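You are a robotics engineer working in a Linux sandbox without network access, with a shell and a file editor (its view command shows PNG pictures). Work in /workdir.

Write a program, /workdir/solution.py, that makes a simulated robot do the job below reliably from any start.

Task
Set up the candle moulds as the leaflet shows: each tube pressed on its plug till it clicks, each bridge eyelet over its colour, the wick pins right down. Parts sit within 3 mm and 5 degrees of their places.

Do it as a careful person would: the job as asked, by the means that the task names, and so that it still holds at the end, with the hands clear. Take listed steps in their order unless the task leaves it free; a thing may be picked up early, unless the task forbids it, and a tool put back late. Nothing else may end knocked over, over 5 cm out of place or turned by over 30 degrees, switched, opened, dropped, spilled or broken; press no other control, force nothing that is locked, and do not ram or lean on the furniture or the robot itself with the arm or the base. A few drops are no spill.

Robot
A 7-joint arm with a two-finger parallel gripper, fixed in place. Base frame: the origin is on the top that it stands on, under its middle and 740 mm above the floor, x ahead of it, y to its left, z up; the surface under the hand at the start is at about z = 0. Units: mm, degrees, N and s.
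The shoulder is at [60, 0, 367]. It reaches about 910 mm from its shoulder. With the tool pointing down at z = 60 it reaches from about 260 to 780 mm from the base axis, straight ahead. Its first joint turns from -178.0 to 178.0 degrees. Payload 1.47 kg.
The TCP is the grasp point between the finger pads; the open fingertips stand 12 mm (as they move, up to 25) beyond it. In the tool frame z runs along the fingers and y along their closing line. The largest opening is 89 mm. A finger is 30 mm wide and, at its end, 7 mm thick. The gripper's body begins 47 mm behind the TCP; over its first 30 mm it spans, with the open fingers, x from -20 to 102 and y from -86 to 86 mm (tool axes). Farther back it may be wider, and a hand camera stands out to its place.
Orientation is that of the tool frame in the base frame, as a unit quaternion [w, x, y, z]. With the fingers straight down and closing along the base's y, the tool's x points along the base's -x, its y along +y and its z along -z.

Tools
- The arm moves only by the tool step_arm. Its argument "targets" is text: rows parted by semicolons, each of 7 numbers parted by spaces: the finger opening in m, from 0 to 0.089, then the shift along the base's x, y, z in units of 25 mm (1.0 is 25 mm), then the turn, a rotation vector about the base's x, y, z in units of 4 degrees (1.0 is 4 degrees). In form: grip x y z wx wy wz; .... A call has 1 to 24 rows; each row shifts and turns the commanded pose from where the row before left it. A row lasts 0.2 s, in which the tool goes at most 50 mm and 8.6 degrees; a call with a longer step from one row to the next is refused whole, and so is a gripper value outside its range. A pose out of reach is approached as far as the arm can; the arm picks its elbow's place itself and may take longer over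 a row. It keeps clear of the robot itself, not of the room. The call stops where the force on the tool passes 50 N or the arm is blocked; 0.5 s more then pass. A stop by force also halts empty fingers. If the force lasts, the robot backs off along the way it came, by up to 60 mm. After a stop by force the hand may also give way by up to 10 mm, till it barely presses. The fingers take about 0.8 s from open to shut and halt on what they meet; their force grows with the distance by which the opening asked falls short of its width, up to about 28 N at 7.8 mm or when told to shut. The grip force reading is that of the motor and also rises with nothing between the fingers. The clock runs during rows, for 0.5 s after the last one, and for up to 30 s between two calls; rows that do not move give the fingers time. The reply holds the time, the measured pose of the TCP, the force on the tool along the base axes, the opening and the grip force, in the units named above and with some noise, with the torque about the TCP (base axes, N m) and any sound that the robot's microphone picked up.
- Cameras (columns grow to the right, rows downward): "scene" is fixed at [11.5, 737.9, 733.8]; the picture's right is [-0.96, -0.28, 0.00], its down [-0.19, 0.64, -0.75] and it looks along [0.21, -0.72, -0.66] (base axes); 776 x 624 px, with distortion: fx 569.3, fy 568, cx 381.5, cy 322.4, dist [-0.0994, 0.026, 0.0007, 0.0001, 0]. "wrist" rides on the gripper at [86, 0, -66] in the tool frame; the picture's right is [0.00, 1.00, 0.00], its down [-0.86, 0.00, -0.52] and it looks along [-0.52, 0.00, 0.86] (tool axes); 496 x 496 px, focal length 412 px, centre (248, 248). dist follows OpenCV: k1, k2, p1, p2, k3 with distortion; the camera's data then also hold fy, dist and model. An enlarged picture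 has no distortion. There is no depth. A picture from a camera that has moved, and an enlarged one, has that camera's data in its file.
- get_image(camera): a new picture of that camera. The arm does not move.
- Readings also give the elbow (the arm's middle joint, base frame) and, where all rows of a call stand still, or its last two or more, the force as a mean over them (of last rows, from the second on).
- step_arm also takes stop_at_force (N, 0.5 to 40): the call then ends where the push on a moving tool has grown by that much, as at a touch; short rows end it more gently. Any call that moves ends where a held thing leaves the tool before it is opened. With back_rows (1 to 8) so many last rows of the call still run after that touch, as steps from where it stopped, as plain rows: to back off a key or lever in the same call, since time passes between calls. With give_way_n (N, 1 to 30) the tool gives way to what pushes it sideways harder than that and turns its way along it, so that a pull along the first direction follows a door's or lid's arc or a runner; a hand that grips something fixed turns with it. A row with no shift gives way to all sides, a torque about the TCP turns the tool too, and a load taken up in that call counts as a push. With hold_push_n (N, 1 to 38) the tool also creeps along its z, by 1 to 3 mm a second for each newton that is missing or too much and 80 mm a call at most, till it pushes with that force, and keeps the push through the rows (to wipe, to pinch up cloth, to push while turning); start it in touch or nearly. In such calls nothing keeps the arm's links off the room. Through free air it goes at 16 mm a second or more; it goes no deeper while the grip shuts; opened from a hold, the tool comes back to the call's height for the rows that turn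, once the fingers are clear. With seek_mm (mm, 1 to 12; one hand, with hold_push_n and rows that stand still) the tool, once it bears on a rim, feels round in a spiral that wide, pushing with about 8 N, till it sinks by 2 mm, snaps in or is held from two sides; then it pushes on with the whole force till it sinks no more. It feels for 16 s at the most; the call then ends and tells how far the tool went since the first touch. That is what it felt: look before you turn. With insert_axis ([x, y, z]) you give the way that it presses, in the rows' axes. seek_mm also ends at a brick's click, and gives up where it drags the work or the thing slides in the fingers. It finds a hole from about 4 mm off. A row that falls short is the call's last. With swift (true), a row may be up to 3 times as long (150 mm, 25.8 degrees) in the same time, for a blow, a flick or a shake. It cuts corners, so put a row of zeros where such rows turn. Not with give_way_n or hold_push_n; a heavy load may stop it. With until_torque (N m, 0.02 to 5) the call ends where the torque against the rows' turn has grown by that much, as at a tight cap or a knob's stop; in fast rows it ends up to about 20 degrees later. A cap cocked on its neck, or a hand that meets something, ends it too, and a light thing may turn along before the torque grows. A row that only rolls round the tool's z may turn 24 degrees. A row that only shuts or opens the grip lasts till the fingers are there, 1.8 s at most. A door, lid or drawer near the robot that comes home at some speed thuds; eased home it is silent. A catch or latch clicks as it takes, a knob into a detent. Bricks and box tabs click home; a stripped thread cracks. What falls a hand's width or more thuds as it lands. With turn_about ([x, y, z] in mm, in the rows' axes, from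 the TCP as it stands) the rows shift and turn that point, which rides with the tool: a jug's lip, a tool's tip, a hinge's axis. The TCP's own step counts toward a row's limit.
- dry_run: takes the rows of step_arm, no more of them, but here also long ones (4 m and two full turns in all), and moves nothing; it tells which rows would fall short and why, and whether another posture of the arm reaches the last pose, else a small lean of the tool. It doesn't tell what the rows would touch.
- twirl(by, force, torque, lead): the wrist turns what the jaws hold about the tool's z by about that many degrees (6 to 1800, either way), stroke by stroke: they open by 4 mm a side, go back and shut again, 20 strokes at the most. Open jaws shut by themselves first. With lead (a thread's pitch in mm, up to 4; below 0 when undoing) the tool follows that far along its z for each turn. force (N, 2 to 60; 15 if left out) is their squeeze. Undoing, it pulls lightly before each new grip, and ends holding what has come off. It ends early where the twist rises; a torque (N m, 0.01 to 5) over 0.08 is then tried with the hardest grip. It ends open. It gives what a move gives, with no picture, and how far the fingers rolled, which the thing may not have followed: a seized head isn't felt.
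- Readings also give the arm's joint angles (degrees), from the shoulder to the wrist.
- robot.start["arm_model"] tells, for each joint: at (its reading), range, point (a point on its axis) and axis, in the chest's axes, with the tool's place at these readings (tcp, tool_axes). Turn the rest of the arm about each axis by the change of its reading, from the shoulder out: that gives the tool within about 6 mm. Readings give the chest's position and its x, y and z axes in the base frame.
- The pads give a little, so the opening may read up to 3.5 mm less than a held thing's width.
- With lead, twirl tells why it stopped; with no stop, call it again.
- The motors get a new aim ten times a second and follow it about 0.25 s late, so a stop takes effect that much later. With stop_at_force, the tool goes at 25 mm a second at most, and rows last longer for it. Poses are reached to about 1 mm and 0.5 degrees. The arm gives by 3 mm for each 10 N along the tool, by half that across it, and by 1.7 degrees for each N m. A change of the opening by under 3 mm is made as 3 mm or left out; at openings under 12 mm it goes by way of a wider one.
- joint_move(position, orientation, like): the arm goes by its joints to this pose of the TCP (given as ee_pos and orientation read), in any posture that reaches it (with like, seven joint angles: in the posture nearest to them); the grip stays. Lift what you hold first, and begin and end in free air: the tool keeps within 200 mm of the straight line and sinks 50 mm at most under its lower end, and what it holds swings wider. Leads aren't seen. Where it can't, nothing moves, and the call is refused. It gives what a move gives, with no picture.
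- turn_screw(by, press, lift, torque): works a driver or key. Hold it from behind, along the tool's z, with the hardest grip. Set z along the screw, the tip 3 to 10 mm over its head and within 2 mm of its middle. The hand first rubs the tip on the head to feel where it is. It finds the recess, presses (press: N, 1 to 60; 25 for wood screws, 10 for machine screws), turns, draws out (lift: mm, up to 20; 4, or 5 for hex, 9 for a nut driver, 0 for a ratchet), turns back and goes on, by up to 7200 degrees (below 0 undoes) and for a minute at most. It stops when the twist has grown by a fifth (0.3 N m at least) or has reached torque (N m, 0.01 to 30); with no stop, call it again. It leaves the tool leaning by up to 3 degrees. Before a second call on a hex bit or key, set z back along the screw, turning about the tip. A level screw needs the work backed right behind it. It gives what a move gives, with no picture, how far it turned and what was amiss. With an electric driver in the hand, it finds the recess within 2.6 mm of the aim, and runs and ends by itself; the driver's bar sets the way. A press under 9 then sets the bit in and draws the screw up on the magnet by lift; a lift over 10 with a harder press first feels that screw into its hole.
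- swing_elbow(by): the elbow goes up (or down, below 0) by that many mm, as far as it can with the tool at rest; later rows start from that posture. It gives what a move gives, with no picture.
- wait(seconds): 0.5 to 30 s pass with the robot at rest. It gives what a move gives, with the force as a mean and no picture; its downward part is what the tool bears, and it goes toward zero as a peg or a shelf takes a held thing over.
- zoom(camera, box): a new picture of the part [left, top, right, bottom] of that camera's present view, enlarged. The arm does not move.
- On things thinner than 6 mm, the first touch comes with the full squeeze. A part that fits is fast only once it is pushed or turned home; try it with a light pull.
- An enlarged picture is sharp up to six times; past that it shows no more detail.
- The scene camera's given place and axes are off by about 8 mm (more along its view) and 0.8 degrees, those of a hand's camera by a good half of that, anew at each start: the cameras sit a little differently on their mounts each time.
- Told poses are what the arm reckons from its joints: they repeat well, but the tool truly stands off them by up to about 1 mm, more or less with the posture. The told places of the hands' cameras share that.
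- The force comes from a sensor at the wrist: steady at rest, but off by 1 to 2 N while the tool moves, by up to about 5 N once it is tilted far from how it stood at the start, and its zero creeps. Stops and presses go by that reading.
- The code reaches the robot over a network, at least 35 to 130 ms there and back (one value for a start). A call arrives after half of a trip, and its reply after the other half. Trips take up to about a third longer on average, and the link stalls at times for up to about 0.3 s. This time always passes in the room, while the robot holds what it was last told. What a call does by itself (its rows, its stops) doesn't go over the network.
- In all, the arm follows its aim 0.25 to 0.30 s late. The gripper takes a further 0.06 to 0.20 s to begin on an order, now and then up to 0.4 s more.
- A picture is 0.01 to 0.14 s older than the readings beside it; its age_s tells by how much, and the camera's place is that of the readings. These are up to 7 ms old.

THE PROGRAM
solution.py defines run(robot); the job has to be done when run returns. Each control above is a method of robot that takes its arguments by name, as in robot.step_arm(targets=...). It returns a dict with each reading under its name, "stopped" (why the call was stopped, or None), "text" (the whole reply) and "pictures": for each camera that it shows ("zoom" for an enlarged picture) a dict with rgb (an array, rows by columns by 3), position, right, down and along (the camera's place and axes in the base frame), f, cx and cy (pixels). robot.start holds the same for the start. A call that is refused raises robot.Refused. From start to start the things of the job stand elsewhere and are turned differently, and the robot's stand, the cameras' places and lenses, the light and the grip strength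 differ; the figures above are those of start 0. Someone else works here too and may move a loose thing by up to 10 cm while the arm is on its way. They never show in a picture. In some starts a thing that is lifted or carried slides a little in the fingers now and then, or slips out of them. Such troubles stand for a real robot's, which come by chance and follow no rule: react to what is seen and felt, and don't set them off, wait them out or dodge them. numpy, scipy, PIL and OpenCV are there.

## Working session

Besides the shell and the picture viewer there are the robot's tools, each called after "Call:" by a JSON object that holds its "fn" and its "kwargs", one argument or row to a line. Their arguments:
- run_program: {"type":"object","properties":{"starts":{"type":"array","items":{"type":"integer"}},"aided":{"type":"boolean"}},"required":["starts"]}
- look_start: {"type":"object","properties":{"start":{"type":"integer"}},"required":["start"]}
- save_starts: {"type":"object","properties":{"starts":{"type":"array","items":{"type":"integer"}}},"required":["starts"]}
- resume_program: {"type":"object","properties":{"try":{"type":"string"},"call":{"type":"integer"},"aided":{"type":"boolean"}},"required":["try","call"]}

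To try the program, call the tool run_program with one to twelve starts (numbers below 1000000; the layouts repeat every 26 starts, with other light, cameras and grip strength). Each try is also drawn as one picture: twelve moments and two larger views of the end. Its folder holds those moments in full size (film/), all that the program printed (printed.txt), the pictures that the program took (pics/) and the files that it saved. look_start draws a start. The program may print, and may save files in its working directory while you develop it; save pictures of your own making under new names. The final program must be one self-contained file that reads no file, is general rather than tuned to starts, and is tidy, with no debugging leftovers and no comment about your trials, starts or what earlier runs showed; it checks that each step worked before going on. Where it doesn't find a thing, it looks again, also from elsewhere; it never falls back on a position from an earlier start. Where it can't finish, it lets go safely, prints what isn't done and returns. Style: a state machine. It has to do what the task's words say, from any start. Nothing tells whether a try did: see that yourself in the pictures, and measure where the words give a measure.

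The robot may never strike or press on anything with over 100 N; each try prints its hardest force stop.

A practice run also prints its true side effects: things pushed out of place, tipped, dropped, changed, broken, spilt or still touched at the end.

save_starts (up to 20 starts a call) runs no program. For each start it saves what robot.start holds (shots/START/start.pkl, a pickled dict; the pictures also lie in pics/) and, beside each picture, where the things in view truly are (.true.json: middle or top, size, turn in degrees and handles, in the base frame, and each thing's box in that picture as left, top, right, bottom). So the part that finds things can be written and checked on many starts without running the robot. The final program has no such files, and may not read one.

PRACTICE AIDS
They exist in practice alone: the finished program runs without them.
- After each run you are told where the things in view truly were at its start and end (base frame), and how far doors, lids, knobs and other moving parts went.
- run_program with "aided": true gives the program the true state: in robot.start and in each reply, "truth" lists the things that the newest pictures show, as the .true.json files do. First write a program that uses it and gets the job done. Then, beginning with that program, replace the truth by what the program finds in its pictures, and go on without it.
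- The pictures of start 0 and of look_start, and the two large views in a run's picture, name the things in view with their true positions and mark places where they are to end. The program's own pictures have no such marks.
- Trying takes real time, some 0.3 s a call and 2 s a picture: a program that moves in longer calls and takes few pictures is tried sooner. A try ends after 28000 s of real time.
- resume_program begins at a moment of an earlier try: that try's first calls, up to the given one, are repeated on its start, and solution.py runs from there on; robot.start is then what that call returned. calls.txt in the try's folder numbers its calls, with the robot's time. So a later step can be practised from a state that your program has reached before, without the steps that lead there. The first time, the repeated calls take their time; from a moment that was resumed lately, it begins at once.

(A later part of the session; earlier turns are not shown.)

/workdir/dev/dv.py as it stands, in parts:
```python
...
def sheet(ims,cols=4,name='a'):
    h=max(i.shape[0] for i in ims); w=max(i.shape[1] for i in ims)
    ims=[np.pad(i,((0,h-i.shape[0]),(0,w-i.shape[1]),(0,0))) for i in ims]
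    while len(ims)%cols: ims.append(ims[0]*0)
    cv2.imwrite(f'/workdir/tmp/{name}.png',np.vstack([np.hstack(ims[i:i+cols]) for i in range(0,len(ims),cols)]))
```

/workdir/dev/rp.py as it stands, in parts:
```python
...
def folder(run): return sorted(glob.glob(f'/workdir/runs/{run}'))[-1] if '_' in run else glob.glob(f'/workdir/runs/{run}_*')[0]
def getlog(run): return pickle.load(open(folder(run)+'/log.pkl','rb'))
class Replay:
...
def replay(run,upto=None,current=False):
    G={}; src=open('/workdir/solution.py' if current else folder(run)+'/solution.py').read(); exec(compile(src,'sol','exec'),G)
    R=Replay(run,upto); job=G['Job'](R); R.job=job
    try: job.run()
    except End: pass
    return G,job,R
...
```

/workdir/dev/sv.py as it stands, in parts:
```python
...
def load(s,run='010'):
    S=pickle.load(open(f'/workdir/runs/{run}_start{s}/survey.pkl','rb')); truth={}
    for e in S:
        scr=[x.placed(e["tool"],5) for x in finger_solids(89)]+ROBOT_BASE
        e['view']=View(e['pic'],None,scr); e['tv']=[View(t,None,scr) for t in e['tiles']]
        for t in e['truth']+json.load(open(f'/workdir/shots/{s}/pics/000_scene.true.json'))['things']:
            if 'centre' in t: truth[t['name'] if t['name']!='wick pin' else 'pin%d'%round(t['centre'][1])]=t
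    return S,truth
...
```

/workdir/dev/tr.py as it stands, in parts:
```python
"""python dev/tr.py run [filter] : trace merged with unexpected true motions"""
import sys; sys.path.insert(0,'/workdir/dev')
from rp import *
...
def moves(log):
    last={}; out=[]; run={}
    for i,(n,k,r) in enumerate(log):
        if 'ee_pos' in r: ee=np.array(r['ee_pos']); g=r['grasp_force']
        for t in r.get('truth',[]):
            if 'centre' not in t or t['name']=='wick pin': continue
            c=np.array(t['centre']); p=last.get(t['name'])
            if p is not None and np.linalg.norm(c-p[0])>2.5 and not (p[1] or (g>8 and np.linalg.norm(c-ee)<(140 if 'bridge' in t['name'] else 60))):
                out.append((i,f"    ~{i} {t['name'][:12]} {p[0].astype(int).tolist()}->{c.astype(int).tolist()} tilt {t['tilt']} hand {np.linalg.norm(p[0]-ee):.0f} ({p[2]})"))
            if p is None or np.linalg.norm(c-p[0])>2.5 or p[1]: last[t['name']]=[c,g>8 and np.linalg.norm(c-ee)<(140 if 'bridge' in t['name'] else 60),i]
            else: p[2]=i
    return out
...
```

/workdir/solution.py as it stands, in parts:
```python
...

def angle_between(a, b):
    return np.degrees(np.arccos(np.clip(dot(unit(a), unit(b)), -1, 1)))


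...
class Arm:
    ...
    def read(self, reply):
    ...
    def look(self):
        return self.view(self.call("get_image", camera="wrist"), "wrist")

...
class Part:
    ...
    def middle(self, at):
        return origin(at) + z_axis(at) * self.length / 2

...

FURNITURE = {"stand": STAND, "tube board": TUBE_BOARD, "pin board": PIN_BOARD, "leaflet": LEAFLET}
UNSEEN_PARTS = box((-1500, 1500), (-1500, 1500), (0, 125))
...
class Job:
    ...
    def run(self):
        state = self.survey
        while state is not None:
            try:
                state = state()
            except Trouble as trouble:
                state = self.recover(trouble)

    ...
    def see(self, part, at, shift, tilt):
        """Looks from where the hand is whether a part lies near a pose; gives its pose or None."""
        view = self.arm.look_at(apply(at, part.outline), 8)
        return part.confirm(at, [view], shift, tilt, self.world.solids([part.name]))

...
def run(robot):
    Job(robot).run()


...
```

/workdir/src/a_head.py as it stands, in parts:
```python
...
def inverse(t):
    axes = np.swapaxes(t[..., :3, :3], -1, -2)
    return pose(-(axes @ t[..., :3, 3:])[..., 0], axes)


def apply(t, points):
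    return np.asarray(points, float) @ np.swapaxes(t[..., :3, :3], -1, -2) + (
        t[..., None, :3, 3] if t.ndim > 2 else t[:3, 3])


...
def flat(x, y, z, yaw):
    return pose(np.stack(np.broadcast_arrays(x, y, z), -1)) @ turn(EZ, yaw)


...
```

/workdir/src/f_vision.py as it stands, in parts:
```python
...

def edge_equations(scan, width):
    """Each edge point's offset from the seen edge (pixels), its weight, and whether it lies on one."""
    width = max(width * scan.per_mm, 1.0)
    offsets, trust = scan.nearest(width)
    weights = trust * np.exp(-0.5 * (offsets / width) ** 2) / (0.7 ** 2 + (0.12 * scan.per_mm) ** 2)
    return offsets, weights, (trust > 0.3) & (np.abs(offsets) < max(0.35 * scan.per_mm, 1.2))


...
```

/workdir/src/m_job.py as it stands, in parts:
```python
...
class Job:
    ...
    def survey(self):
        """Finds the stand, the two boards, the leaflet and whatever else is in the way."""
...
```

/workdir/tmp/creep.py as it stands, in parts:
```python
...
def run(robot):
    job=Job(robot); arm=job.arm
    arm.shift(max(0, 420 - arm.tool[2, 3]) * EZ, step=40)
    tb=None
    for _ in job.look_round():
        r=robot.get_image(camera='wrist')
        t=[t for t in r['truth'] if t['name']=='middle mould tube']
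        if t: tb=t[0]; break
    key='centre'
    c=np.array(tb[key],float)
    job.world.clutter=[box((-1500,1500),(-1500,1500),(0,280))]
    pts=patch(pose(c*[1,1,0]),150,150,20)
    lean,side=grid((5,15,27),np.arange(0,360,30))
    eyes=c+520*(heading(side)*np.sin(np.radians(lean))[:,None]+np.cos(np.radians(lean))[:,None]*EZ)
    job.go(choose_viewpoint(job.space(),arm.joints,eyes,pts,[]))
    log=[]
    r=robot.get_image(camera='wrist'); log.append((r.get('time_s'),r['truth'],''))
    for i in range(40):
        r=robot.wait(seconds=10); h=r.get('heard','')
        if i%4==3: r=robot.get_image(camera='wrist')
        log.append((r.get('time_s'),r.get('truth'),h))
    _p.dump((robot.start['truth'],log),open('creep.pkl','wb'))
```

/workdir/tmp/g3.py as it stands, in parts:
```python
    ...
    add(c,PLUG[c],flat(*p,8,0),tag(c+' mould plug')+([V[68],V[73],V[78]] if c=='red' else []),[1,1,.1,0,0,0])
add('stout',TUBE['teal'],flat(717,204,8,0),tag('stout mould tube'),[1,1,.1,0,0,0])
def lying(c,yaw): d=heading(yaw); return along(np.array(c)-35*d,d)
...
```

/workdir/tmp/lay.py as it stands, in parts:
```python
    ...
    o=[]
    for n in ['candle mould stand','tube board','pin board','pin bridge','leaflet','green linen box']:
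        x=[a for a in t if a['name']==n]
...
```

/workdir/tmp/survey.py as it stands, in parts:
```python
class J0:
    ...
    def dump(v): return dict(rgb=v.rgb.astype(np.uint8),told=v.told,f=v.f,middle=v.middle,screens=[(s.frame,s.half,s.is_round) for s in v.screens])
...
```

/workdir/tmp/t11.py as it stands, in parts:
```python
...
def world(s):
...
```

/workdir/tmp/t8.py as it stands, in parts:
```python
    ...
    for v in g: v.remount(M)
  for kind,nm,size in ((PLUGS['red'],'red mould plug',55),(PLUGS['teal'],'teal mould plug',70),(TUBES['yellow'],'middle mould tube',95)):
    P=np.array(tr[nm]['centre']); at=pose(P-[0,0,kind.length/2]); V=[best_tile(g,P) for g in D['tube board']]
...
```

```bash
cd /workdir && sed -i "s/if 'centre' not in t or t\['name'\]=='wick pin': continue/if not re.search('mould|bridge|board|leaflet',t['name']): continue/" dev/tr.py && cat > dev/ck.py <<'EOF'
"""helpers for replays: compare world with truth"""
import sys; sys.path.insert(0,'/workdir/dev')
from rp import *
NAMES={'red plug':'red mould plug','yellow plug':'yellow mould plug','teal plug':'teal mould plug','red tube':'slim mould tube','yellow tube':'middle mould tube','teal tube':'stout mould tube','bridge':'pin bridge'}
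def truths(log,upto):
    T={}
    for n,k,r in log[:upto+1]:
        for t in r.get('truth',[]): T[t['name']]=t
    return T
def compare(G,job,R):
    T=truths(R.log,R.i-1)
    for p in job.parts:
        if p.name in NAMES and p.name in job.world.poses and NAMES[p.name] in T:
            at=job.world.poses[p.name]; t=T[NAMES[p.name]]
            print(p.name,(p.middle(at)-t['centre']).round(1),'tilt',round(G['angle_between'](at[:3,2],G['EZ'])),t['tilt'],t['centre'])
    for n,tn in (('stand','candle mould stand'),('tube board',)*2,('pin board',)*2,('leaflet',)*2):
        if tn in T: print(n,job.world.poses[n][:2,3].round(1),round(G['bearing'](job.world.poses[n][:3,0]),1),T[tn]['centre'],T[tn]['yaw'])
def overlay(G,v,items,scale=1,text='',gamma=.75):
    im=(255*(v.rgb[:,:,::-1]/255)**gamma).astype(np.uint8); im=cv2.resize(im,None,fx=scale,fy=scale,interpolation=cv2.INTER_CUBIC if scale>1 else cv2.INTER_AREA)
    for it in items:
        s=G['Scan'](v,it[0],it[1],1.2,it[2] if len(it)>2 else ())
        if s.count:
            ok=G['edge_equations'](s,.2)[2]
            for p,o in zip(s.pixels,ok): cv2.circle(im,tuple(int(x*8) for x in (p+.5)*scale-.5),9,(0,255,0) if o else (255,0,255),-1,cv2.LINE_AA,3)
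    cv2.putText(im,text,(3,14),0,.5,(0,255,255)); return im
def sheet(ims,cols=4,name='a'):
    h=max(i.shape[0] for i in ims); w=max(i.shape[1] for i in ims)
    ims=[np.pad(i,((0,h-i.shape[0]),(0,w-i.shape[1]),(0,0))) for i in ims]
    while len(ims)%cols: ims.append(ims[0]*0)
    cv2.imwrite(f'/workdir/tmp/{name}.png',np.vstack([np.hstack(ims[i:i+cols]) for i in range(0,len(ims),cols)]))
def record(run,upto=None,current=False):
    """replay, keeping every tour's views and every see()"""
    G={}; src=open('/workdir/solution.py' if current else folder(run)+'/solution.py').read(); exec(compile(src,'sol','exec'),G)
    R=Replay(run,upto); job=G['Job'](R); R.tours=[]; R.looks=[]
    tour=job.tour; look=job.arm.look_at
    def t(*a,**k): v=tour(*a,**k); R.tours.append((R.i,v)); return v
    def l(*a,**k): v=look(*a,**k); R.looks.append((R.i,v,dict(job.world.poses),job.part)); return v
    job.tour=t; job.arm.look_at=l
    try: job.run()
    except End: pass
    return G,job,R
EOF
cat > tmp/c1.py <<'EOF'
import sys; sys.path.insert(0,'dev')
from ck import *
G,job,R=record('022_start25',88); compare(G,job,R)
i,views=R.tours[-1]
items=[(p.shape,job.world.poses[p.name]) for p in job.parts[:6] if p.name in job.world.poses]
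sheet([overlay(G,v,items,640/v.size[0]) for v in views],2)
EOF
python tmp/c1.py; cat src/f_vision.py
```

```text
red plug [ 3.5 -3.6 -2.9] tilt 94 27 [174.0, 432.0, 17.0]
yellow plug [ 0.9  5.7 -1.3] tilt 1 0 [290.0, 455.0, 19.0]
teal plug [ 5.7 18.8 -7.4] tilt 0 0 [386.0, 430.0, 19.0]
red tube [ 0.5  2.9 -0.4] tilt 90 90 [219.0, 508.0, 24.0]
yellow tube [ 0.7  3.5 -0.5] tilt 90 90 [272.0, 536.0, 28.0]
teal tube [ 0.7 -0.9 -0.8] tilt 90 90 [527.0, 486.0, 24.0]
bridge [-0.  -0.5  0.8] tilt 0 0 [184.0, -62.0, 21.0]
stand [307.6 241.2] -2.3 [308.0, 241.0, 62.0] -2.0
tube board [295.3 499.2] 89.9 [295.0, 500.0, 4.0] -90.0
pin board [218.4 -57.6] -82.6 [219.0, -58.0, 27.0] -83.0
leaflet [459. 237.] -90.0 [555.0, 240.0, 133.0] -90.0

# ---------------------------------------------------------------- pictures

CAMERA_IN_TOOL = pose((86.3, 0, -66.5), np.array([[0, -0.856, -0.517], [1, 0, 0], [0, -0.517, 0.856]]))


def finger_solids(opening):
    """What the fingers hide, in the tool frame."""
    face, tip = opening / 2, finger_reach(opening)
    return [box((-x, x), (side * (face - 0.7), side * (face + thick)), (tip + low, tip + high))
            for side in (-1, 1) for x, thick, low, high in ((17, 8.5, -14, 0.8), (17, 15, -42, -10), (17, 45, -75, -36))]


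class View:
    """A picture with the camera that took it; mount is the correction of the camera's told pose."""

    def __init__(self, picture, mount=None, screens=()):
        self.rgb = np.asarray(picture["rgb"])[..., :3].astype(np.float32)
        axes = np.stack([picture["right"], picture["down"], picture["along"]], -1)
        self.told = pose(picture["position"], Rotation.from_matrix(axes).as_matrix())
        self.f, self.middle = picture["f"], np.array([picture["cx"], picture["cy"]]) - 0.5
        self.size = np.array(self.rgb.shape[1::-1])
        self.screens = list(screens)
        self.cache = {}
        self.remount(np.eye(4) if mount is None else mount)

    def remount(self, mount):
        self.pose = self.told @ mount
        self.eye = origin(self.pose)

    def depth(self, points):
        return (points - self.eye) @ z_axis(self.pose)

    def project(self, points):
        p = (points - self.eye) @ self.pose[:3, :3]
        return self.middle + self.f * p[..., :2] / np.maximum(p[..., 2:], 1e-3)

    def rays(self, pixels):
        slopes = (np.asarray(pixels, float) - self.middle) / self.f
        return slopes @ self.pose[:3, :2].T + z_axis(self.pose)

    def at_height(self, pixels, z):
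        rays = self.rays(pixels)
        return self.eye + rays * ((z - self.eye[2]) / np.minimum(rays[..., 2], -1e-3))[..., None]

    def shows(self, points, blockers=(), border=2):
        pixels = self.project(points)
        inside = ((pixels > border) & (pixels < self.size - 1 - border)).all(-1)
        inside[inside] = ~hidden(self.screens + list(blockers), self.eye, points[inside])
        return inside

    def tones(self, blur):
        """The picture's log brightness and two log colour ratios, blurred."""
        blur = round(blur, 1)
        if blur not in self.cache:
            r, g, b = np.moveaxis(np.log(cv2.GaussianBlur(self.rgb, (0, 0), blur) + 8), -1, 0)
            self.cache[blur] = np.dstack([(r + g + b) / 3, r - g, b - g])
        return self.cache[blur]

    def sharpened(self, tiles):
        """The view at twice the size, pieced together from enlarged pictures that overlap."""
        out = copy.copy(self)
        out.f, out.middle, out.size, out.cache = 2 * self.f, 2 * self.middle + 0.5, 2 * self.size, {}
        whole = cv2.resize(self.rgb, None, fx=2, fy=2, interpolation=cv2.INTER_CUBIC)
        total, weights = 1e-6 * whole, 1e-6
        for tile in tiles:
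            scale = out.f / tile.f
            placing = np.column_stack([scale * np.eye(2), out.middle - scale * tile.middle])
            inset = np.minimum(*(np.minimum(i, i[::-1, ::-1]) for i in np.indices(tile.rgb.shape[:2]))) + 0.5
            weight = cv2.warpAffine(inset.clip(0, 40).astype(np.float32), placing, tuple(out.size))[..., None]
            rgb = cv2.warpAffine(tile.rgb, placing, tuple(out.size), flags=cv2.INTER_CUBIC,
                                 borderMode=cv2.BORDER_REPLICATE)
            gain = (weight * whole).sum((0, 1)) / (weight * rgb).sum((0, 1)).clip(1)
            total, weights = total + weight * gain * rgb, weights + weight
        out.rgb = (total / weights).clip(0, 255).astype(np.float32)
        return out


def sample(image, pixels):
    rows = np.asarray(pixels, np.float32).reshape(-1, 2)
    count, width = len(rows), 1024
    rows = np.vstack([rows, np.zeros((width - count % width, 2), np.float32)]).reshape(-1, width, 2)
    values = cv2.remap(image, np.clip(rows, -9, 9999), None, cv2.INTER_LINEAR, borderMode=cv2.BORDER_REPLICATE)
    return values.reshape(-1, *image.shape[2:])[:count].reshape(pixels.shape[:-1] + image.shape[2:])


# ---------------------------------------------------------------- fitting a shape's edges to pictures

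HALF_SCAN = 16


class Scan:
    """How strong the picture's edges are along short lines across a shape's expected edges."""

    def __init__(self, view, shape, at, reach, blockers):
        points, tangents, numbers = shape.edges(apply(inverse(at), view.eye))
        shown = view.shows(apply(at, points), blockers, border=6)
        self.view, self.own, self.numbers = view, points[shown], numbers[shown]
        self.points = apply(at, self.own)
        self.count = len(self.points)
        if self.count == 0:
            return
        self.pixels = view.project(self.points)
        tangents = unit(view.project(self.points + 0.1 * tangents[shown] @ at[:3, :3].T) - self.pixels)
        self.normals = tangents[:, ::-1] * [-1, 1]
        self.per_mm = view.f / np.median(view.depth(self.points))
        self.step = max(0.6, reach * self.per_mm / HALF_SCAN)
        across = np.arange(-HALF_SCAN - 1, HALF_SCAN + 2)[:, None, None] * self.step * self.normals[:, None, None]
        beside = np.linspace(-1, 1, 5)[:, None] * max(2.0, 0.6 * self.per_mm) * tangents[:, None, None]
        tones = sample(view.tones(max(0.8, 0.6 * self.step)), self.pixels[:, None, None] + across + beside).mean(2)
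        slope = (tones[:, 2:] - tones[:, :-2]) * [1, 0.8, 0.6]
        self.strength = norm(slope)
        self.noise = 0.012 + 1.5 * np.percentile(self.strength, 35)

    def support(self, width):
        """For each place on each line, how well an edge there agrees with the picture."""
        s = self.strength
        peaks = (s >= ndimage.maximum_filter1d(s, 3, axis=1)) * s ** 2 / (s ** 2 + (1.5 * self.noise) ** 2)
        peaks *= 0.6 + 0.4 * s / s.max(1, keepdims=True).clip(1e-6)
        peaks[:, [0, -1]] = 0
        places = np.arange(s.shape[1])
        spread = np.exp(-0.5 * ((places[:, None] - places) / width) ** 2)
        support = (peaks[:, :, None] * spread).max(1)
        support[:, [0, -1]] = support.mean(1, keepdims=True) * 0.5
        return support

    def nearest(self, width):
        """The offset (pixels) of the best edge near the middle of each line, and how far it is trusted."""
        s = self.strength
        inner, before, after = s[:, 1:-1], s[:, :-2], s[:, 2:]
        offsets = np.arange(1 - HALF_SCAN, HALF_SCAN) + np.clip(
            0.5 * (after - before) / np.maximum(2 * inner - before - after, 1e-9), -0.5, 0.5)
        offsets = offsets * self.step
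        trust = ((inner >= before) & (inner > after)) * inner ** 2 / (inner ** 2 + (1.5 * self.noise) ** 2)
        best = (trust * np.sqrt(inner) * np.exp(-0.5 * (offsets / width) ** 2)).argmax(1)
        rows = np.arange(self.count)
        return offsets[rows, best], trust[rows, best]

    def slopes(self, frame):
        """Pixels across each edge for a shift (mm) and a turn (degrees) of the shape in a frame's axes."""
        view = self.view
        across = self.normals @ view.pose[:3, :2].T * view.f
        across -= dot(self.normals, self.pixels - view.middle)[:, None] * z_axis(view.pose)
        across /= view.depth(self.points)[:, None]
        levers = np.radians(np.cross(self.points - origin(frame), across))
        return np.hstack([across @ frame[:3, :3], levers @ frame[:3, :3]])


def nudge(frame, change):
    """The motion that a shift and a turn in a frame's axes amount to."""
    return frame @ pose(change[:3]) @ spin(change[3:]) @ inverse(frame)


def search_edges(scans, frame, spread):
    """The change within about spread that lays the most expected edges on seen ones."""
    random = np.random.default_rng(0)
    slopes = [scan.slopes(frame) / scan.step for scan in scans]

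    def scores(changes, supports):
        total = 0
        for slope, support in zip(slopes, supports):
            places = np.clip(changes @ slope.T + HALF_SCAN + 0.5, 0, 2 * HALF_SCAN).astype(int)
            total = total + support[np.arange(len(support)), places].sum(1)
        return total / sum(map(len, slopes)) - 0.004 * ((changes / spread) ** 2).sum(1)

    changes = np.vstack([np.zeros(6), random.normal(size=(2500, 6)) * spread * random.uniform(0.4, 1.2, (2500, 1))])
    for width, keep, jitter in ((2.2, 40, 0.25), (1.6, 20, 0.12), (1.1, 8, 0.06), (0.9, 1, 0.0)):
        best = changes[np.argsort(-scores(changes, [scan.support(width) for scan in scans]))[:keep]]
        changes = np.vstack([best, np.repeat(best, 800 // keep, 0) + random.normal(size=(800, 6)) * spread * jitter])
    return best[0]


def edge_equations(scan, width):
    """Each edge point's offset from the seen edge (pixels), its weight, and whether it lies on one."""
    width = max(width * scan.per_mm, 1.0)
    offsets, trust = scan.nearest(width)
    weights = trust * np.exp(-0.5 * (offsets / width) ** 2) / (0.7 ** 2 + (0.12 * scan.per_mm) ** 2)
    return offsets, weights, (trust > 0.3) & (np.abs(offsets) < max(0.35 * scan.per_mm, 1.2))


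def fit(shape, at, views, spread, frame=None, blockers=(), reaches=(6.0, 2.5)):
    """Moves pose at till the shape's edges lie on those in the views; also gives the share that do.

    spread is how far it may be off: a shift and a turn along the axes of frame.
    """
    frame = pose(origin(at)) if frame is None else frame
    spread = np.maximum(np.array(spread, float), 1e-4)

    def scan_all(reach):
        scans = [Scan(view, shape, at, reach, blockers) for view in views]
        return [scan for scan in scans if scan.count >= 5]

    total = np.zeros(6)
    for reach in reaches:
        scans = scan_all(reach)
        if scans:
            change = search_edges(scans, frame, spread * reach / reaches[0])
            motion = nudge(frame, change)
            at, frame, total = motion @ at, motion @ frame, total + change
    agreement = 0.0
    for width in (0.6, 0.45, 0.3, 0.3, 0.2, 0.2):
        scans = scan_all(1.2)
        if not scans:
            break
        slopes = np.vstack([scan.slopes(frame) for scan in scans])
        offsets, weights, agrees = (np.concatenate(v) for v in zip(*(edge_equations(s, width) for s in scans)))
        normal = slopes.T @ (slopes * weights[:, None]) / 6 + np.diag(spread ** -2)
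        change = np.linalg.solve(normal, slopes.T @ (offsets * weights) / 6 - total / spread ** 2)
        motion = nudge(frame, change)
        at, frame, total, agreement = motion @ at, motion @ frame, total + change, agrees.mean()
    return at, agreement


def calibrate(shape, at, sightings):
    """The camera's mount and the pose of a shape that stands level on the table, and how much play they leave.

    sightings holds views from different places, each with the shape's pose as fitted to it alone.
    """
    rows = []
    for view, seen in sightings:
        scan = Scan(view, shape, seen, 1.2, ())
        offsets, weights, _ = edge_equations(scan, 0.2)
        rows.append((view, scan.own, scan.pixels + offsets[:, None] * scan.normals, scan.normals, np.sqrt(weights / 6)))
    spread = np.array([4, 4, 6, 0.6, 0.6, 0.6, 50, 50, 10] + [0.3, 0.3, 0.3, 0.04, 0.04, 0.04] * len(rows))

    def unpack(x):
        return nudge(np.eye(4), x[:6]), at @ flat(x[6], x[7], 0, x[8])

    def misses(x):
        mount, place = unpack(x)
        out = [x / spread]
        for (view, own, pixels, normals, weights), play in zip(rows, x[9:].reshape(-1, 6)):
            view.remount(mount @ nudge(np.eye(4), play))
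            out.append(dot(view.project(apply(place, own)) - pixels, normals) * weights)
        return np.concatenate(out)

    x = np.zeros(len(spread))
    for _ in range(3):
        now = misses(x)
        slopes = np.stack([misses(x + 1e-3 * step) - now for step in np.eye(len(x))], -1) / 1e-3
        x -= np.linalg.lstsq(slopes, now, rcond=None)[0]
    return *unpack(x), np.abs(x[9:] / spread[9:]).max()
```

View /workdir/tmp/a.png

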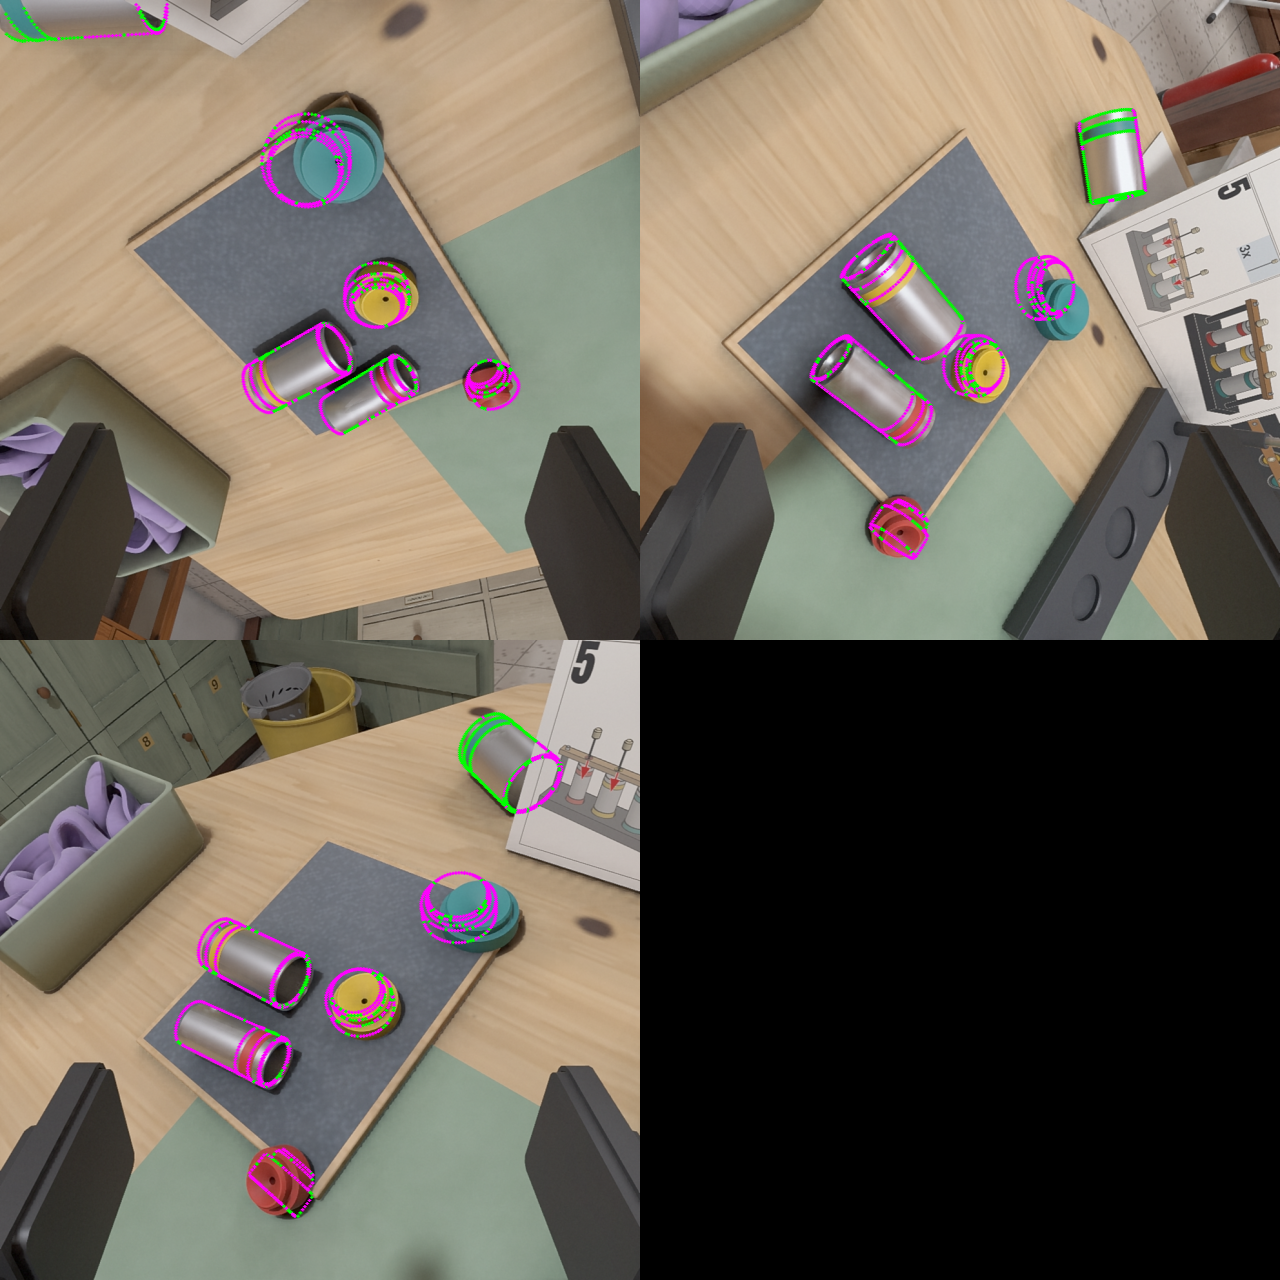

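```bash
cd /workdir && cat src/i_find.py; cat tmp/lay.py | head -30; ls shots | tr '\n' ' '; sed -n 60,116p src/d_solids.py
```

```text
# ---------------------------------------------------------------- finding the large, level things

CELL, MAP_CORNER, MAP_CELLS = 3.0, np.array([-300.0, -960.0]), (400, 640)


def above(value, limit, softness):
    return np.clip(0.5 + (value - limit) / (2 * softness), 0, 1)


def edge_feature(tones):
    """The doubled angle of the edge in each cell, as a complex number of length up to one."""
    across, down = np.gradient(tones * [1, 1.5, 1.5], axis=(0, 1))
    doubled = ((across + 1j * down) ** 2).sum(-1)
    return doubled / (np.abs(doubled) + 0.06 ** 2)


def dark_grey(tones):
    return above(tones[..., 2], -0.1, 0.06) * above(-tones[..., 0], -4.85, 0.2)


def paper_white(tones):
    return above(tones[..., 2], -0.16, 0.06) * above(tones[..., 0], 4.95, 0.25)


def level_map(views, z, feature):
    """A feature of the views, laid on the level plane at height z."""
    x, y = np.indices(MAP_CELLS) * CELL + MAP_CORNER[:, None, None]
    points = np.dstack([x, y, np.full(MAP_CELLS, z)])
    total, weights = 0, 0.01
    for view in views:
        shown = np.kron(view.shows(points[2::4, 2::4], border=6), np.ones((4, 4)))
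        weight = shown * ((view.eye[2] - z) / norm(points - view.eye)) ** 4
        total = total + weight * feature(sample(view.tones(1.0), view.project(points)))
        weights = weights + weight
    return total / weights


def edge_layer(shape, z):
    """A shape's edges at height z, as a layer: the feature, its height, points, weights and how fast they turn."""
    points, tangents, _ = shape.edges(np.array([0.0, -300.0, 3000.0]))
    near = np.abs(points[:, 2] - z) < 4
    return edge_feature, z, points[near], -np.exp(2j * np.radians(bearing(tangents[near]))) / near.sum(), 2


def face_layer(feature, z, half_x, half_y, middle_y=0.0, border=0.0):
    """A rectangle that shows a feature, with a border that does not."""
    x, y = grid(np.arange(-half_x - 21, half_x + 22, 6), np.arange(-half_y - 21, half_y + 22, 6))
    outside = np.maximum(np.abs(x) - half_x, np.abs(y) - half_y)
    weights = 0.8 * (outside < 0) / (outside < 0).sum() - border * (outside > 6) / (outside > 6).sum()
    return feature, z, np.stack([x, y + middle_y, 0 * x], -1), weights, 0


LAYERS = {
    STAND: [edge_layer(STAND, STAND_TOP), face_layer(dark_grey, STAND_TOP, 132, 42, border=0.8)],
    TUBE_BOARD: [edge_layer(TUBE_BOARD, BOARD_TOP), face_layer(dark_grey, BOARD_TOP, 85, 110, border=0.8)],
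    PIN_BOARD: [edge_layer(PIN_BOARD, BOARD_TOP), face_layer(dark_grey, BOARD_TOP, 130, 65, border=0.8)],
    LEAFLET: [edge_layer(LEAFLET, 0), edge_layer(LEAFLET, 262), face_layer(paper_white, 40, 210, 24, 23),
              face_layer(paper_white, 222, 210, 24, 128)]}


def search_level(layers, views, count):
    """The poses on the table at which a thing's layers agree best with the views, with their scores."""
    blur = ndimage.fourier_gaussian(np.ones(MAP_CELLS), 1.0)
    spectra = [(fft.fft2(level_map(views, z, feature)) * blur).astype(np.complex64) for feature, z, *_ in layers]
    best, best_yaw = np.full(MAP_CELLS, -np.inf), np.zeros(MAP_CELLS)
    for yaw in np.arange(0, 360, 2.5):
        product = 0
        for spectrum, (_, _, points, weights, rate) in zip(spectra, layers):
            template = np.zeros(MAP_CELLS, np.complex64)
            cells = np.round(apply(turn(EZ, yaw), points)[:, :2] / CELL).astype(int)
            np.add.at(template, tuple(cells.T), weights * np.exp(1j * rate * np.radians(yaw)))
            product = product + spectrum * fft.fft2(template).conj()
        score = fft.ifft2(product).real
        best_yaw[score > best], best = yaw, np.maximum(score, best)
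    peaks = np.argwhere(best == ndimage.maximum_filter(best, 21))
    peaks = sorted(map(tuple, peaks), key=lambda cell: -best[cell])[:count]
    return [(flat(*(MAP_CORNER + CELL * np.array(cell)), 0, best_yaw[cell]), best[cell]) for cell in peaks]


def find_furniture(views):
    """The likeliest poses of the leaflet, the stand and the two boards, none on top of another."""
    shapes = (STAND, TUBE_BOARD, PIN_BOARD)
    choices = [choice for choice in itertools.product(*(search_level(LAYERS[shape], views, 5) for shape in shapes))
               if all(norm(origin(a[0]) - origin(b[0])) > 150 for a, b in itertools.combinations(choice, 2))]
    if not choices:
        raise Trouble("the stand and the boards were not found")
    found = dict(zip(shapes, max(choices, key=lambda choice: sum(score for _, score in choice))))
    found[LEAFLET] = search_level(LAYERS[LEAFLET], views, 1)[0]
    return found


def find_clutter(views):
    """Boxes round the large heaps of coloured cloth."""
    def vivid(tones):
        return ((tones[..., 2] > 0.22) | (tones[..., 1] < -0.35)).astype(float)

    mask = ndimage.binary_opening(ndimage.binary_closing(level_map(views, 45, vivid) > 0.5, iterations=3), iterations=4)
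    labels, count = ndimage.label(mask)
    heaps = []
    for label in range(1, count + 1):
        points = np.argwhere(labels == label) * CELL + MAP_CORNER
        if len(points) * CELL ** 2 > 5000:
            (x, y), (length, width), yaw = cv2.minAreaRect(points.astype(np.float32))
            heaps.append(Solid(flat(x, y, 38, yaw), (length / 2 + 18, width / 2 + 18, 38), False))
    return heaps


def find_bare_table(views):
    """Places where the table lies bare all round."""
    def wood_or_mat(tones):
        return ((tones[..., 2] < -0.12) & (tones[..., 2] > -0.6)).astype(float)

    clear = ndimage.distance_transform_edt(level_map(views, 0, wood_or_mat) > 0.5) * CELL
    cells = np.argwhere(clear[::10, ::10] > 55) * 10
    return np.column_stack([cells * CELL + MAP_CORNER, np.zeros(len(cells))])


def fit_stand(at, views):
    """The camera's mount and the stand's pose, from views of it; None where too few of them agree."""
    def fit_all(guess):
        return [fit(STAND, guess, [view], (8, 8, 6, 0.6, 0.6, 1.5), reaches=(18, 8, 2.5)) for view in views]

    trials = [(guess, fit_all(guess)) for guess in (at, at @ turn(EZ, 180))]
    at, fits = max(trials, key=lambda trial: max(agreement for _, agreement in trial[1]))
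    for _ in range(3):
        good = [(view, seen) for view, (seen, agreement) in zip(views, fits) if agreement > 0.66]
        if not good:
            break
        mount, at, play = calibrate(STAND, at, good)
        if len(good) >= 4 and play < 4:
            return mount, at
        for view in views:
            view.remount(mount)
        fits = fit_all(at)
    return None
import json,glob,numpy as np
for s in range(26):
    t=json.load(open(f'shots/{s}/pics/000_scene.true.json'))['things']
    o=[]
    for n in ['candle mould stand','tube board','pin board','pin bridge','leaflet','green linen box']:
        x=[a for a in t if a['name']==n]
        o.append('%s(%4d,%4d,%4d)'%(n.split()[-1][:2],*x[0]['centre'][:2],x[0]['yaw']) if x else ' '*18)
    import pickle
    st=pickle.load(open(f'shots/{s}/start.pkl','rb'))
    print('%2d'%s,*o,np.round(st['ee_pos']).astype(int),np.round(st['pictures']['scene']['position']).astype(int))
0 1 10 11 12 13 14 15 16 17 18 19 2 20 21 22 23 24 25 3 4 5 6 7 8 9 
def hidden(solids, eye, points):
    out = np.zeros(np.broadcast_shapes(np.shape(eye), points.shape)[:-1], bool)
    if np.ndim(eye) == 1 and out.size:
        rays = unit(points - eye).reshape(-1, 3)
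        aim = rays.mean(0)
        cone = angle_between(rays, aim).max()
        solids = [solid for solid in solids if solid.within(eye, aim, cone)]
    for solid in solids:
        out |= np.isfinite(solid.crossing(eye, points))
    return out


def box_edges(solid):
    edges = []
    for corner in itertools.product((-1, 1), repeat=3):
        for i in range(3):
            if corner[i] < 0:
                edges.append(apply(solid.frame, solid.half * [corner, np.where(np.arange(3) == i, 1, corner)]))
    return edges


class Shape:
    """What a thing fills, and the edges by which it is seen.

    rings are circles (x, z, radius) round the z direction, barrels are cylinders (x, radius, low, high)
    seen by their outline, and lines are straight edges.
    """

    def __init__(self, solids, rings=(), barrels=(), lines=(), spacing=2.5):
        self.solids, self.rings, self.barrels, self.lines, self.spacing = solids, rings, barrels, lines, spacing
        self.cores = [solid.placed(np.eye(4), -0.15) for solid in solids]

    def curves(self, eye):
        """Points and tangents of each edge, for an eye given in the shape's own frame."""
        for x, z, radius in self.rings:
            spokes = heading(np.linspace(0, 360, max(20, int(6.3 * radius / self.spacing)), endpoint=False))
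            yield [x, 0, z] + radius * spokes, np.cross(EZ, spokes)
        lines = list(self.lines)
        for x, radius, low, high in self.barrels:
            to_eye = eye[:2] - [x, 0]
            if norm(to_eye) > 1.3 * radius:
                for side in (-1, 1):
                    spoke = radius * heading(bearing(to_eye) + side * np.degrees(np.arccos(radius / norm(to_eye))))
                    lines.append((spoke + [x, 0, low], spoke + [x, 0, high]))
        for a, b in np.array(lines, float):
            count = int(np.clip(norm(b - a) / self.spacing, 2, 60))
            yield a + (np.arange(count)[:, None] + 0.5) / count * (b - a), np.tile(unit(b - a), (count, 1))

    def edges(self, eye):
        """The points and tangents of the edges that the shape itself does not hide, and their curves' numbers."""
        points, tangents = zip(*self.curves(eye))
        numbers = np.repeat(np.arange(len(points)), [len(p) for p in points])
        points, tangents = np.vstack(points), np.vstack(tangents)
        shown = ~hidden(self.cores, eye, points) & (norm(np.cross(tangents, unit(points - eye))) > 0.3)
        return points[shown], tangents[shown], numbers[shown]
```

```bash
cd /workdir && cat > tmp/lay2.py <<'EOF'
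import sys; sys.path.insert(0,'dev')
from dv import *
from rp import getlog
L={}
def add(s,things):
    for t in things:
        if 'centre' in t and t['name'] not in('wick pin','banded pack'): L.setdefault(s,{}).setdefault(t['name'],t)
for s in range(26):
    for f in glob.glob(f'shots/{s}/pics/*.true.json'): add(s,json.load(open(f))['things'])
for f in sorted(glob.glob('runs/01[012]_*/survey.pkl')):
    s=int(f.split('start')[1].split('/')[0]); D=pickle.load(open(f,'rb'))
    try: add(s,D['truth'])
    except Exception as e: print(f,type(D),e)
for run in ('020_start5','022_start13','022_start14','022_start25'):
    for n,k,r in getlog(run)[:92]: add(int(run.split('start')[1]),r.get('truth',[]))
need=['candle mould stand','tube board','pin board','pin bridge','leaflet','red mould plug','yellow mould plug','teal mould plug','slim mould tube','middle mould tube','stout mould tube']
for s in range(26):
    o=[]
    if 'tube board' in L[s]:
        b=L[s]['tube board']; B=flat(*b['centre'][:2],0,b['yaw'])
        for n in need[5:]:
            if n in L[s]:
                t=L[s][n]; p=apply(inverse(B),np.array(t['centre'],float)); e=min(90-abs(p[0]),115-abs(p[1]))
                o.append(f"{n[:3]}{'/'+str(t['tilt']) if t['tilt'] else ''} {e:.0f}"+('*' if 'tube' in n and t['tilt']>45 and 0<e<14 else ''))
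    print(s,'|'.join(o),'MISSING',[n for n in need if n not in L[s]],[n for n in L[s] if n not in need][:0])
print({n for s in L for n in L[s]}-set(need))
pickle.dump(L,open('tmp/layouts.pkl','wb'))
EOF
python tmp/lay2.py
```

```text
runs/010_start0/survey.pkl <class 'list'> list indices must be integers or slices, not str
runs/010_start1/survey.pkl <class 'list'> list indices must be integers or slices, not str
runs/010_start11/survey.pkl <class 'list'> list indices must be integers or slices, not str
runs/010_start13/survey.pkl <class 'list'> list indices must be integers or slices, not str
runs/010_start14/survey.pkl <class 'list'> list indices must be integers or slices, not str
runs/010_start16/survey.pkl <class 'list'> list indices must be integers or slices, not str
runs/010_start17/survey.pkl <class 'list'> list indices must be integers or slices, not str
runs/010_start3/survey.pkl <class 'list'> list indices must be integers or slices, not str
runs/010_start5/survey.pkl <class 'list'> list indices must be integers or slices, not str
runs/010_start7/survey.pkl <class 'list'> list indices must be integers or slices, not str
runs/010_start8/survey.pkl <class 'list'> list indices must be integers or slices, not str
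runs/010_start9/survey.pkl <class 'list'> list indices must be integers or slices, not str
0 red/19 -11|yel 30|tea 45|sli/90 34|mid 45|sto/90 29 MISSING [] []
1 red 20|yel 61|tea 45|sli/90 8*|mid/90 44|sto/90 13* MISSING ['pin board'] []
2 red 18|yel 52|tea 45|sli 35|mid 45|sto 45 MISSING [] []
3 red 67|yel 3|tea/17 -6|sli/90 16|mid 45|sto 45 MISSING [] []
4  MISSING ['tube board'] []
5 red 14|yel 45|tea 45|sli/90 18|mid/90 51|sto/90 5* MISSING [] []
6  MISSING ['tube board', 'pin board', 'pin bridge'] []
7 red 34|yel 45|tea 12|sli/90 11*|mid/90 74|sto 45 MISSING ['pin board'] []
8  MISSING ['tube board'] []
9 red 2|yel 33|tea 44|sli/90 16|mid/90 77|sto/90 14* MISSING ['pin board', 'pin bridge', 'leaflet'] []
10 red 29|yel 6|tea 45|sli 35|mid/90 59|sto 45 MISSING [] []
11  MISSING ['tube board'] []
12 red 35|yel 5|tea 45|sli/90 5*|mid/90 36|sto/99 -19 MISSING [] []
13 red/16 -16|yel 45|tea 5|sli/90 32|mid 45|sto/90 53 MISSING [] []
14 red/19 -11|yel 56|tea 1|sli/90 19|mid/90 47|sto/90 16 MISSING [] []
15  MISSING ['tube board'] []
16 red 4|yel 50|tea 26|sli/90 5*|mid/90 31|sto/90 -78 MISSING [] []
17 red 7|yel 45|tea 11|sli/90 9*|mid 45|sto/90 19 MISSING ['pin board', 'leaflet'] []
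18  MISSING ['tube board', 'pin bridge'] []
19  MISSING ['tube board'] []
20  MISSING ['tube board'] []
21 red 51|yel 45|tea/15 -9|sli 35|mid/90 69|sto/90 30 MISSING [] []
22  MISSING ['tube board', 'slim mould tube'] []
23 red 50|yel 45|tea/12 -17|sli/90 55|mid 45|sto/90 30 MISSING [] []
24  MISSING ['tube board', 'slim mould tube'] []
25 red/27 -6|yel 45|tea 20|sli/90 39|mid/90 54|sto/90 -117 MISSING [] []
{'purple towel', 'banded pack of pillowcases', 'teal t-shirt', 'banded pack of sheets', 'green linen box'}
```

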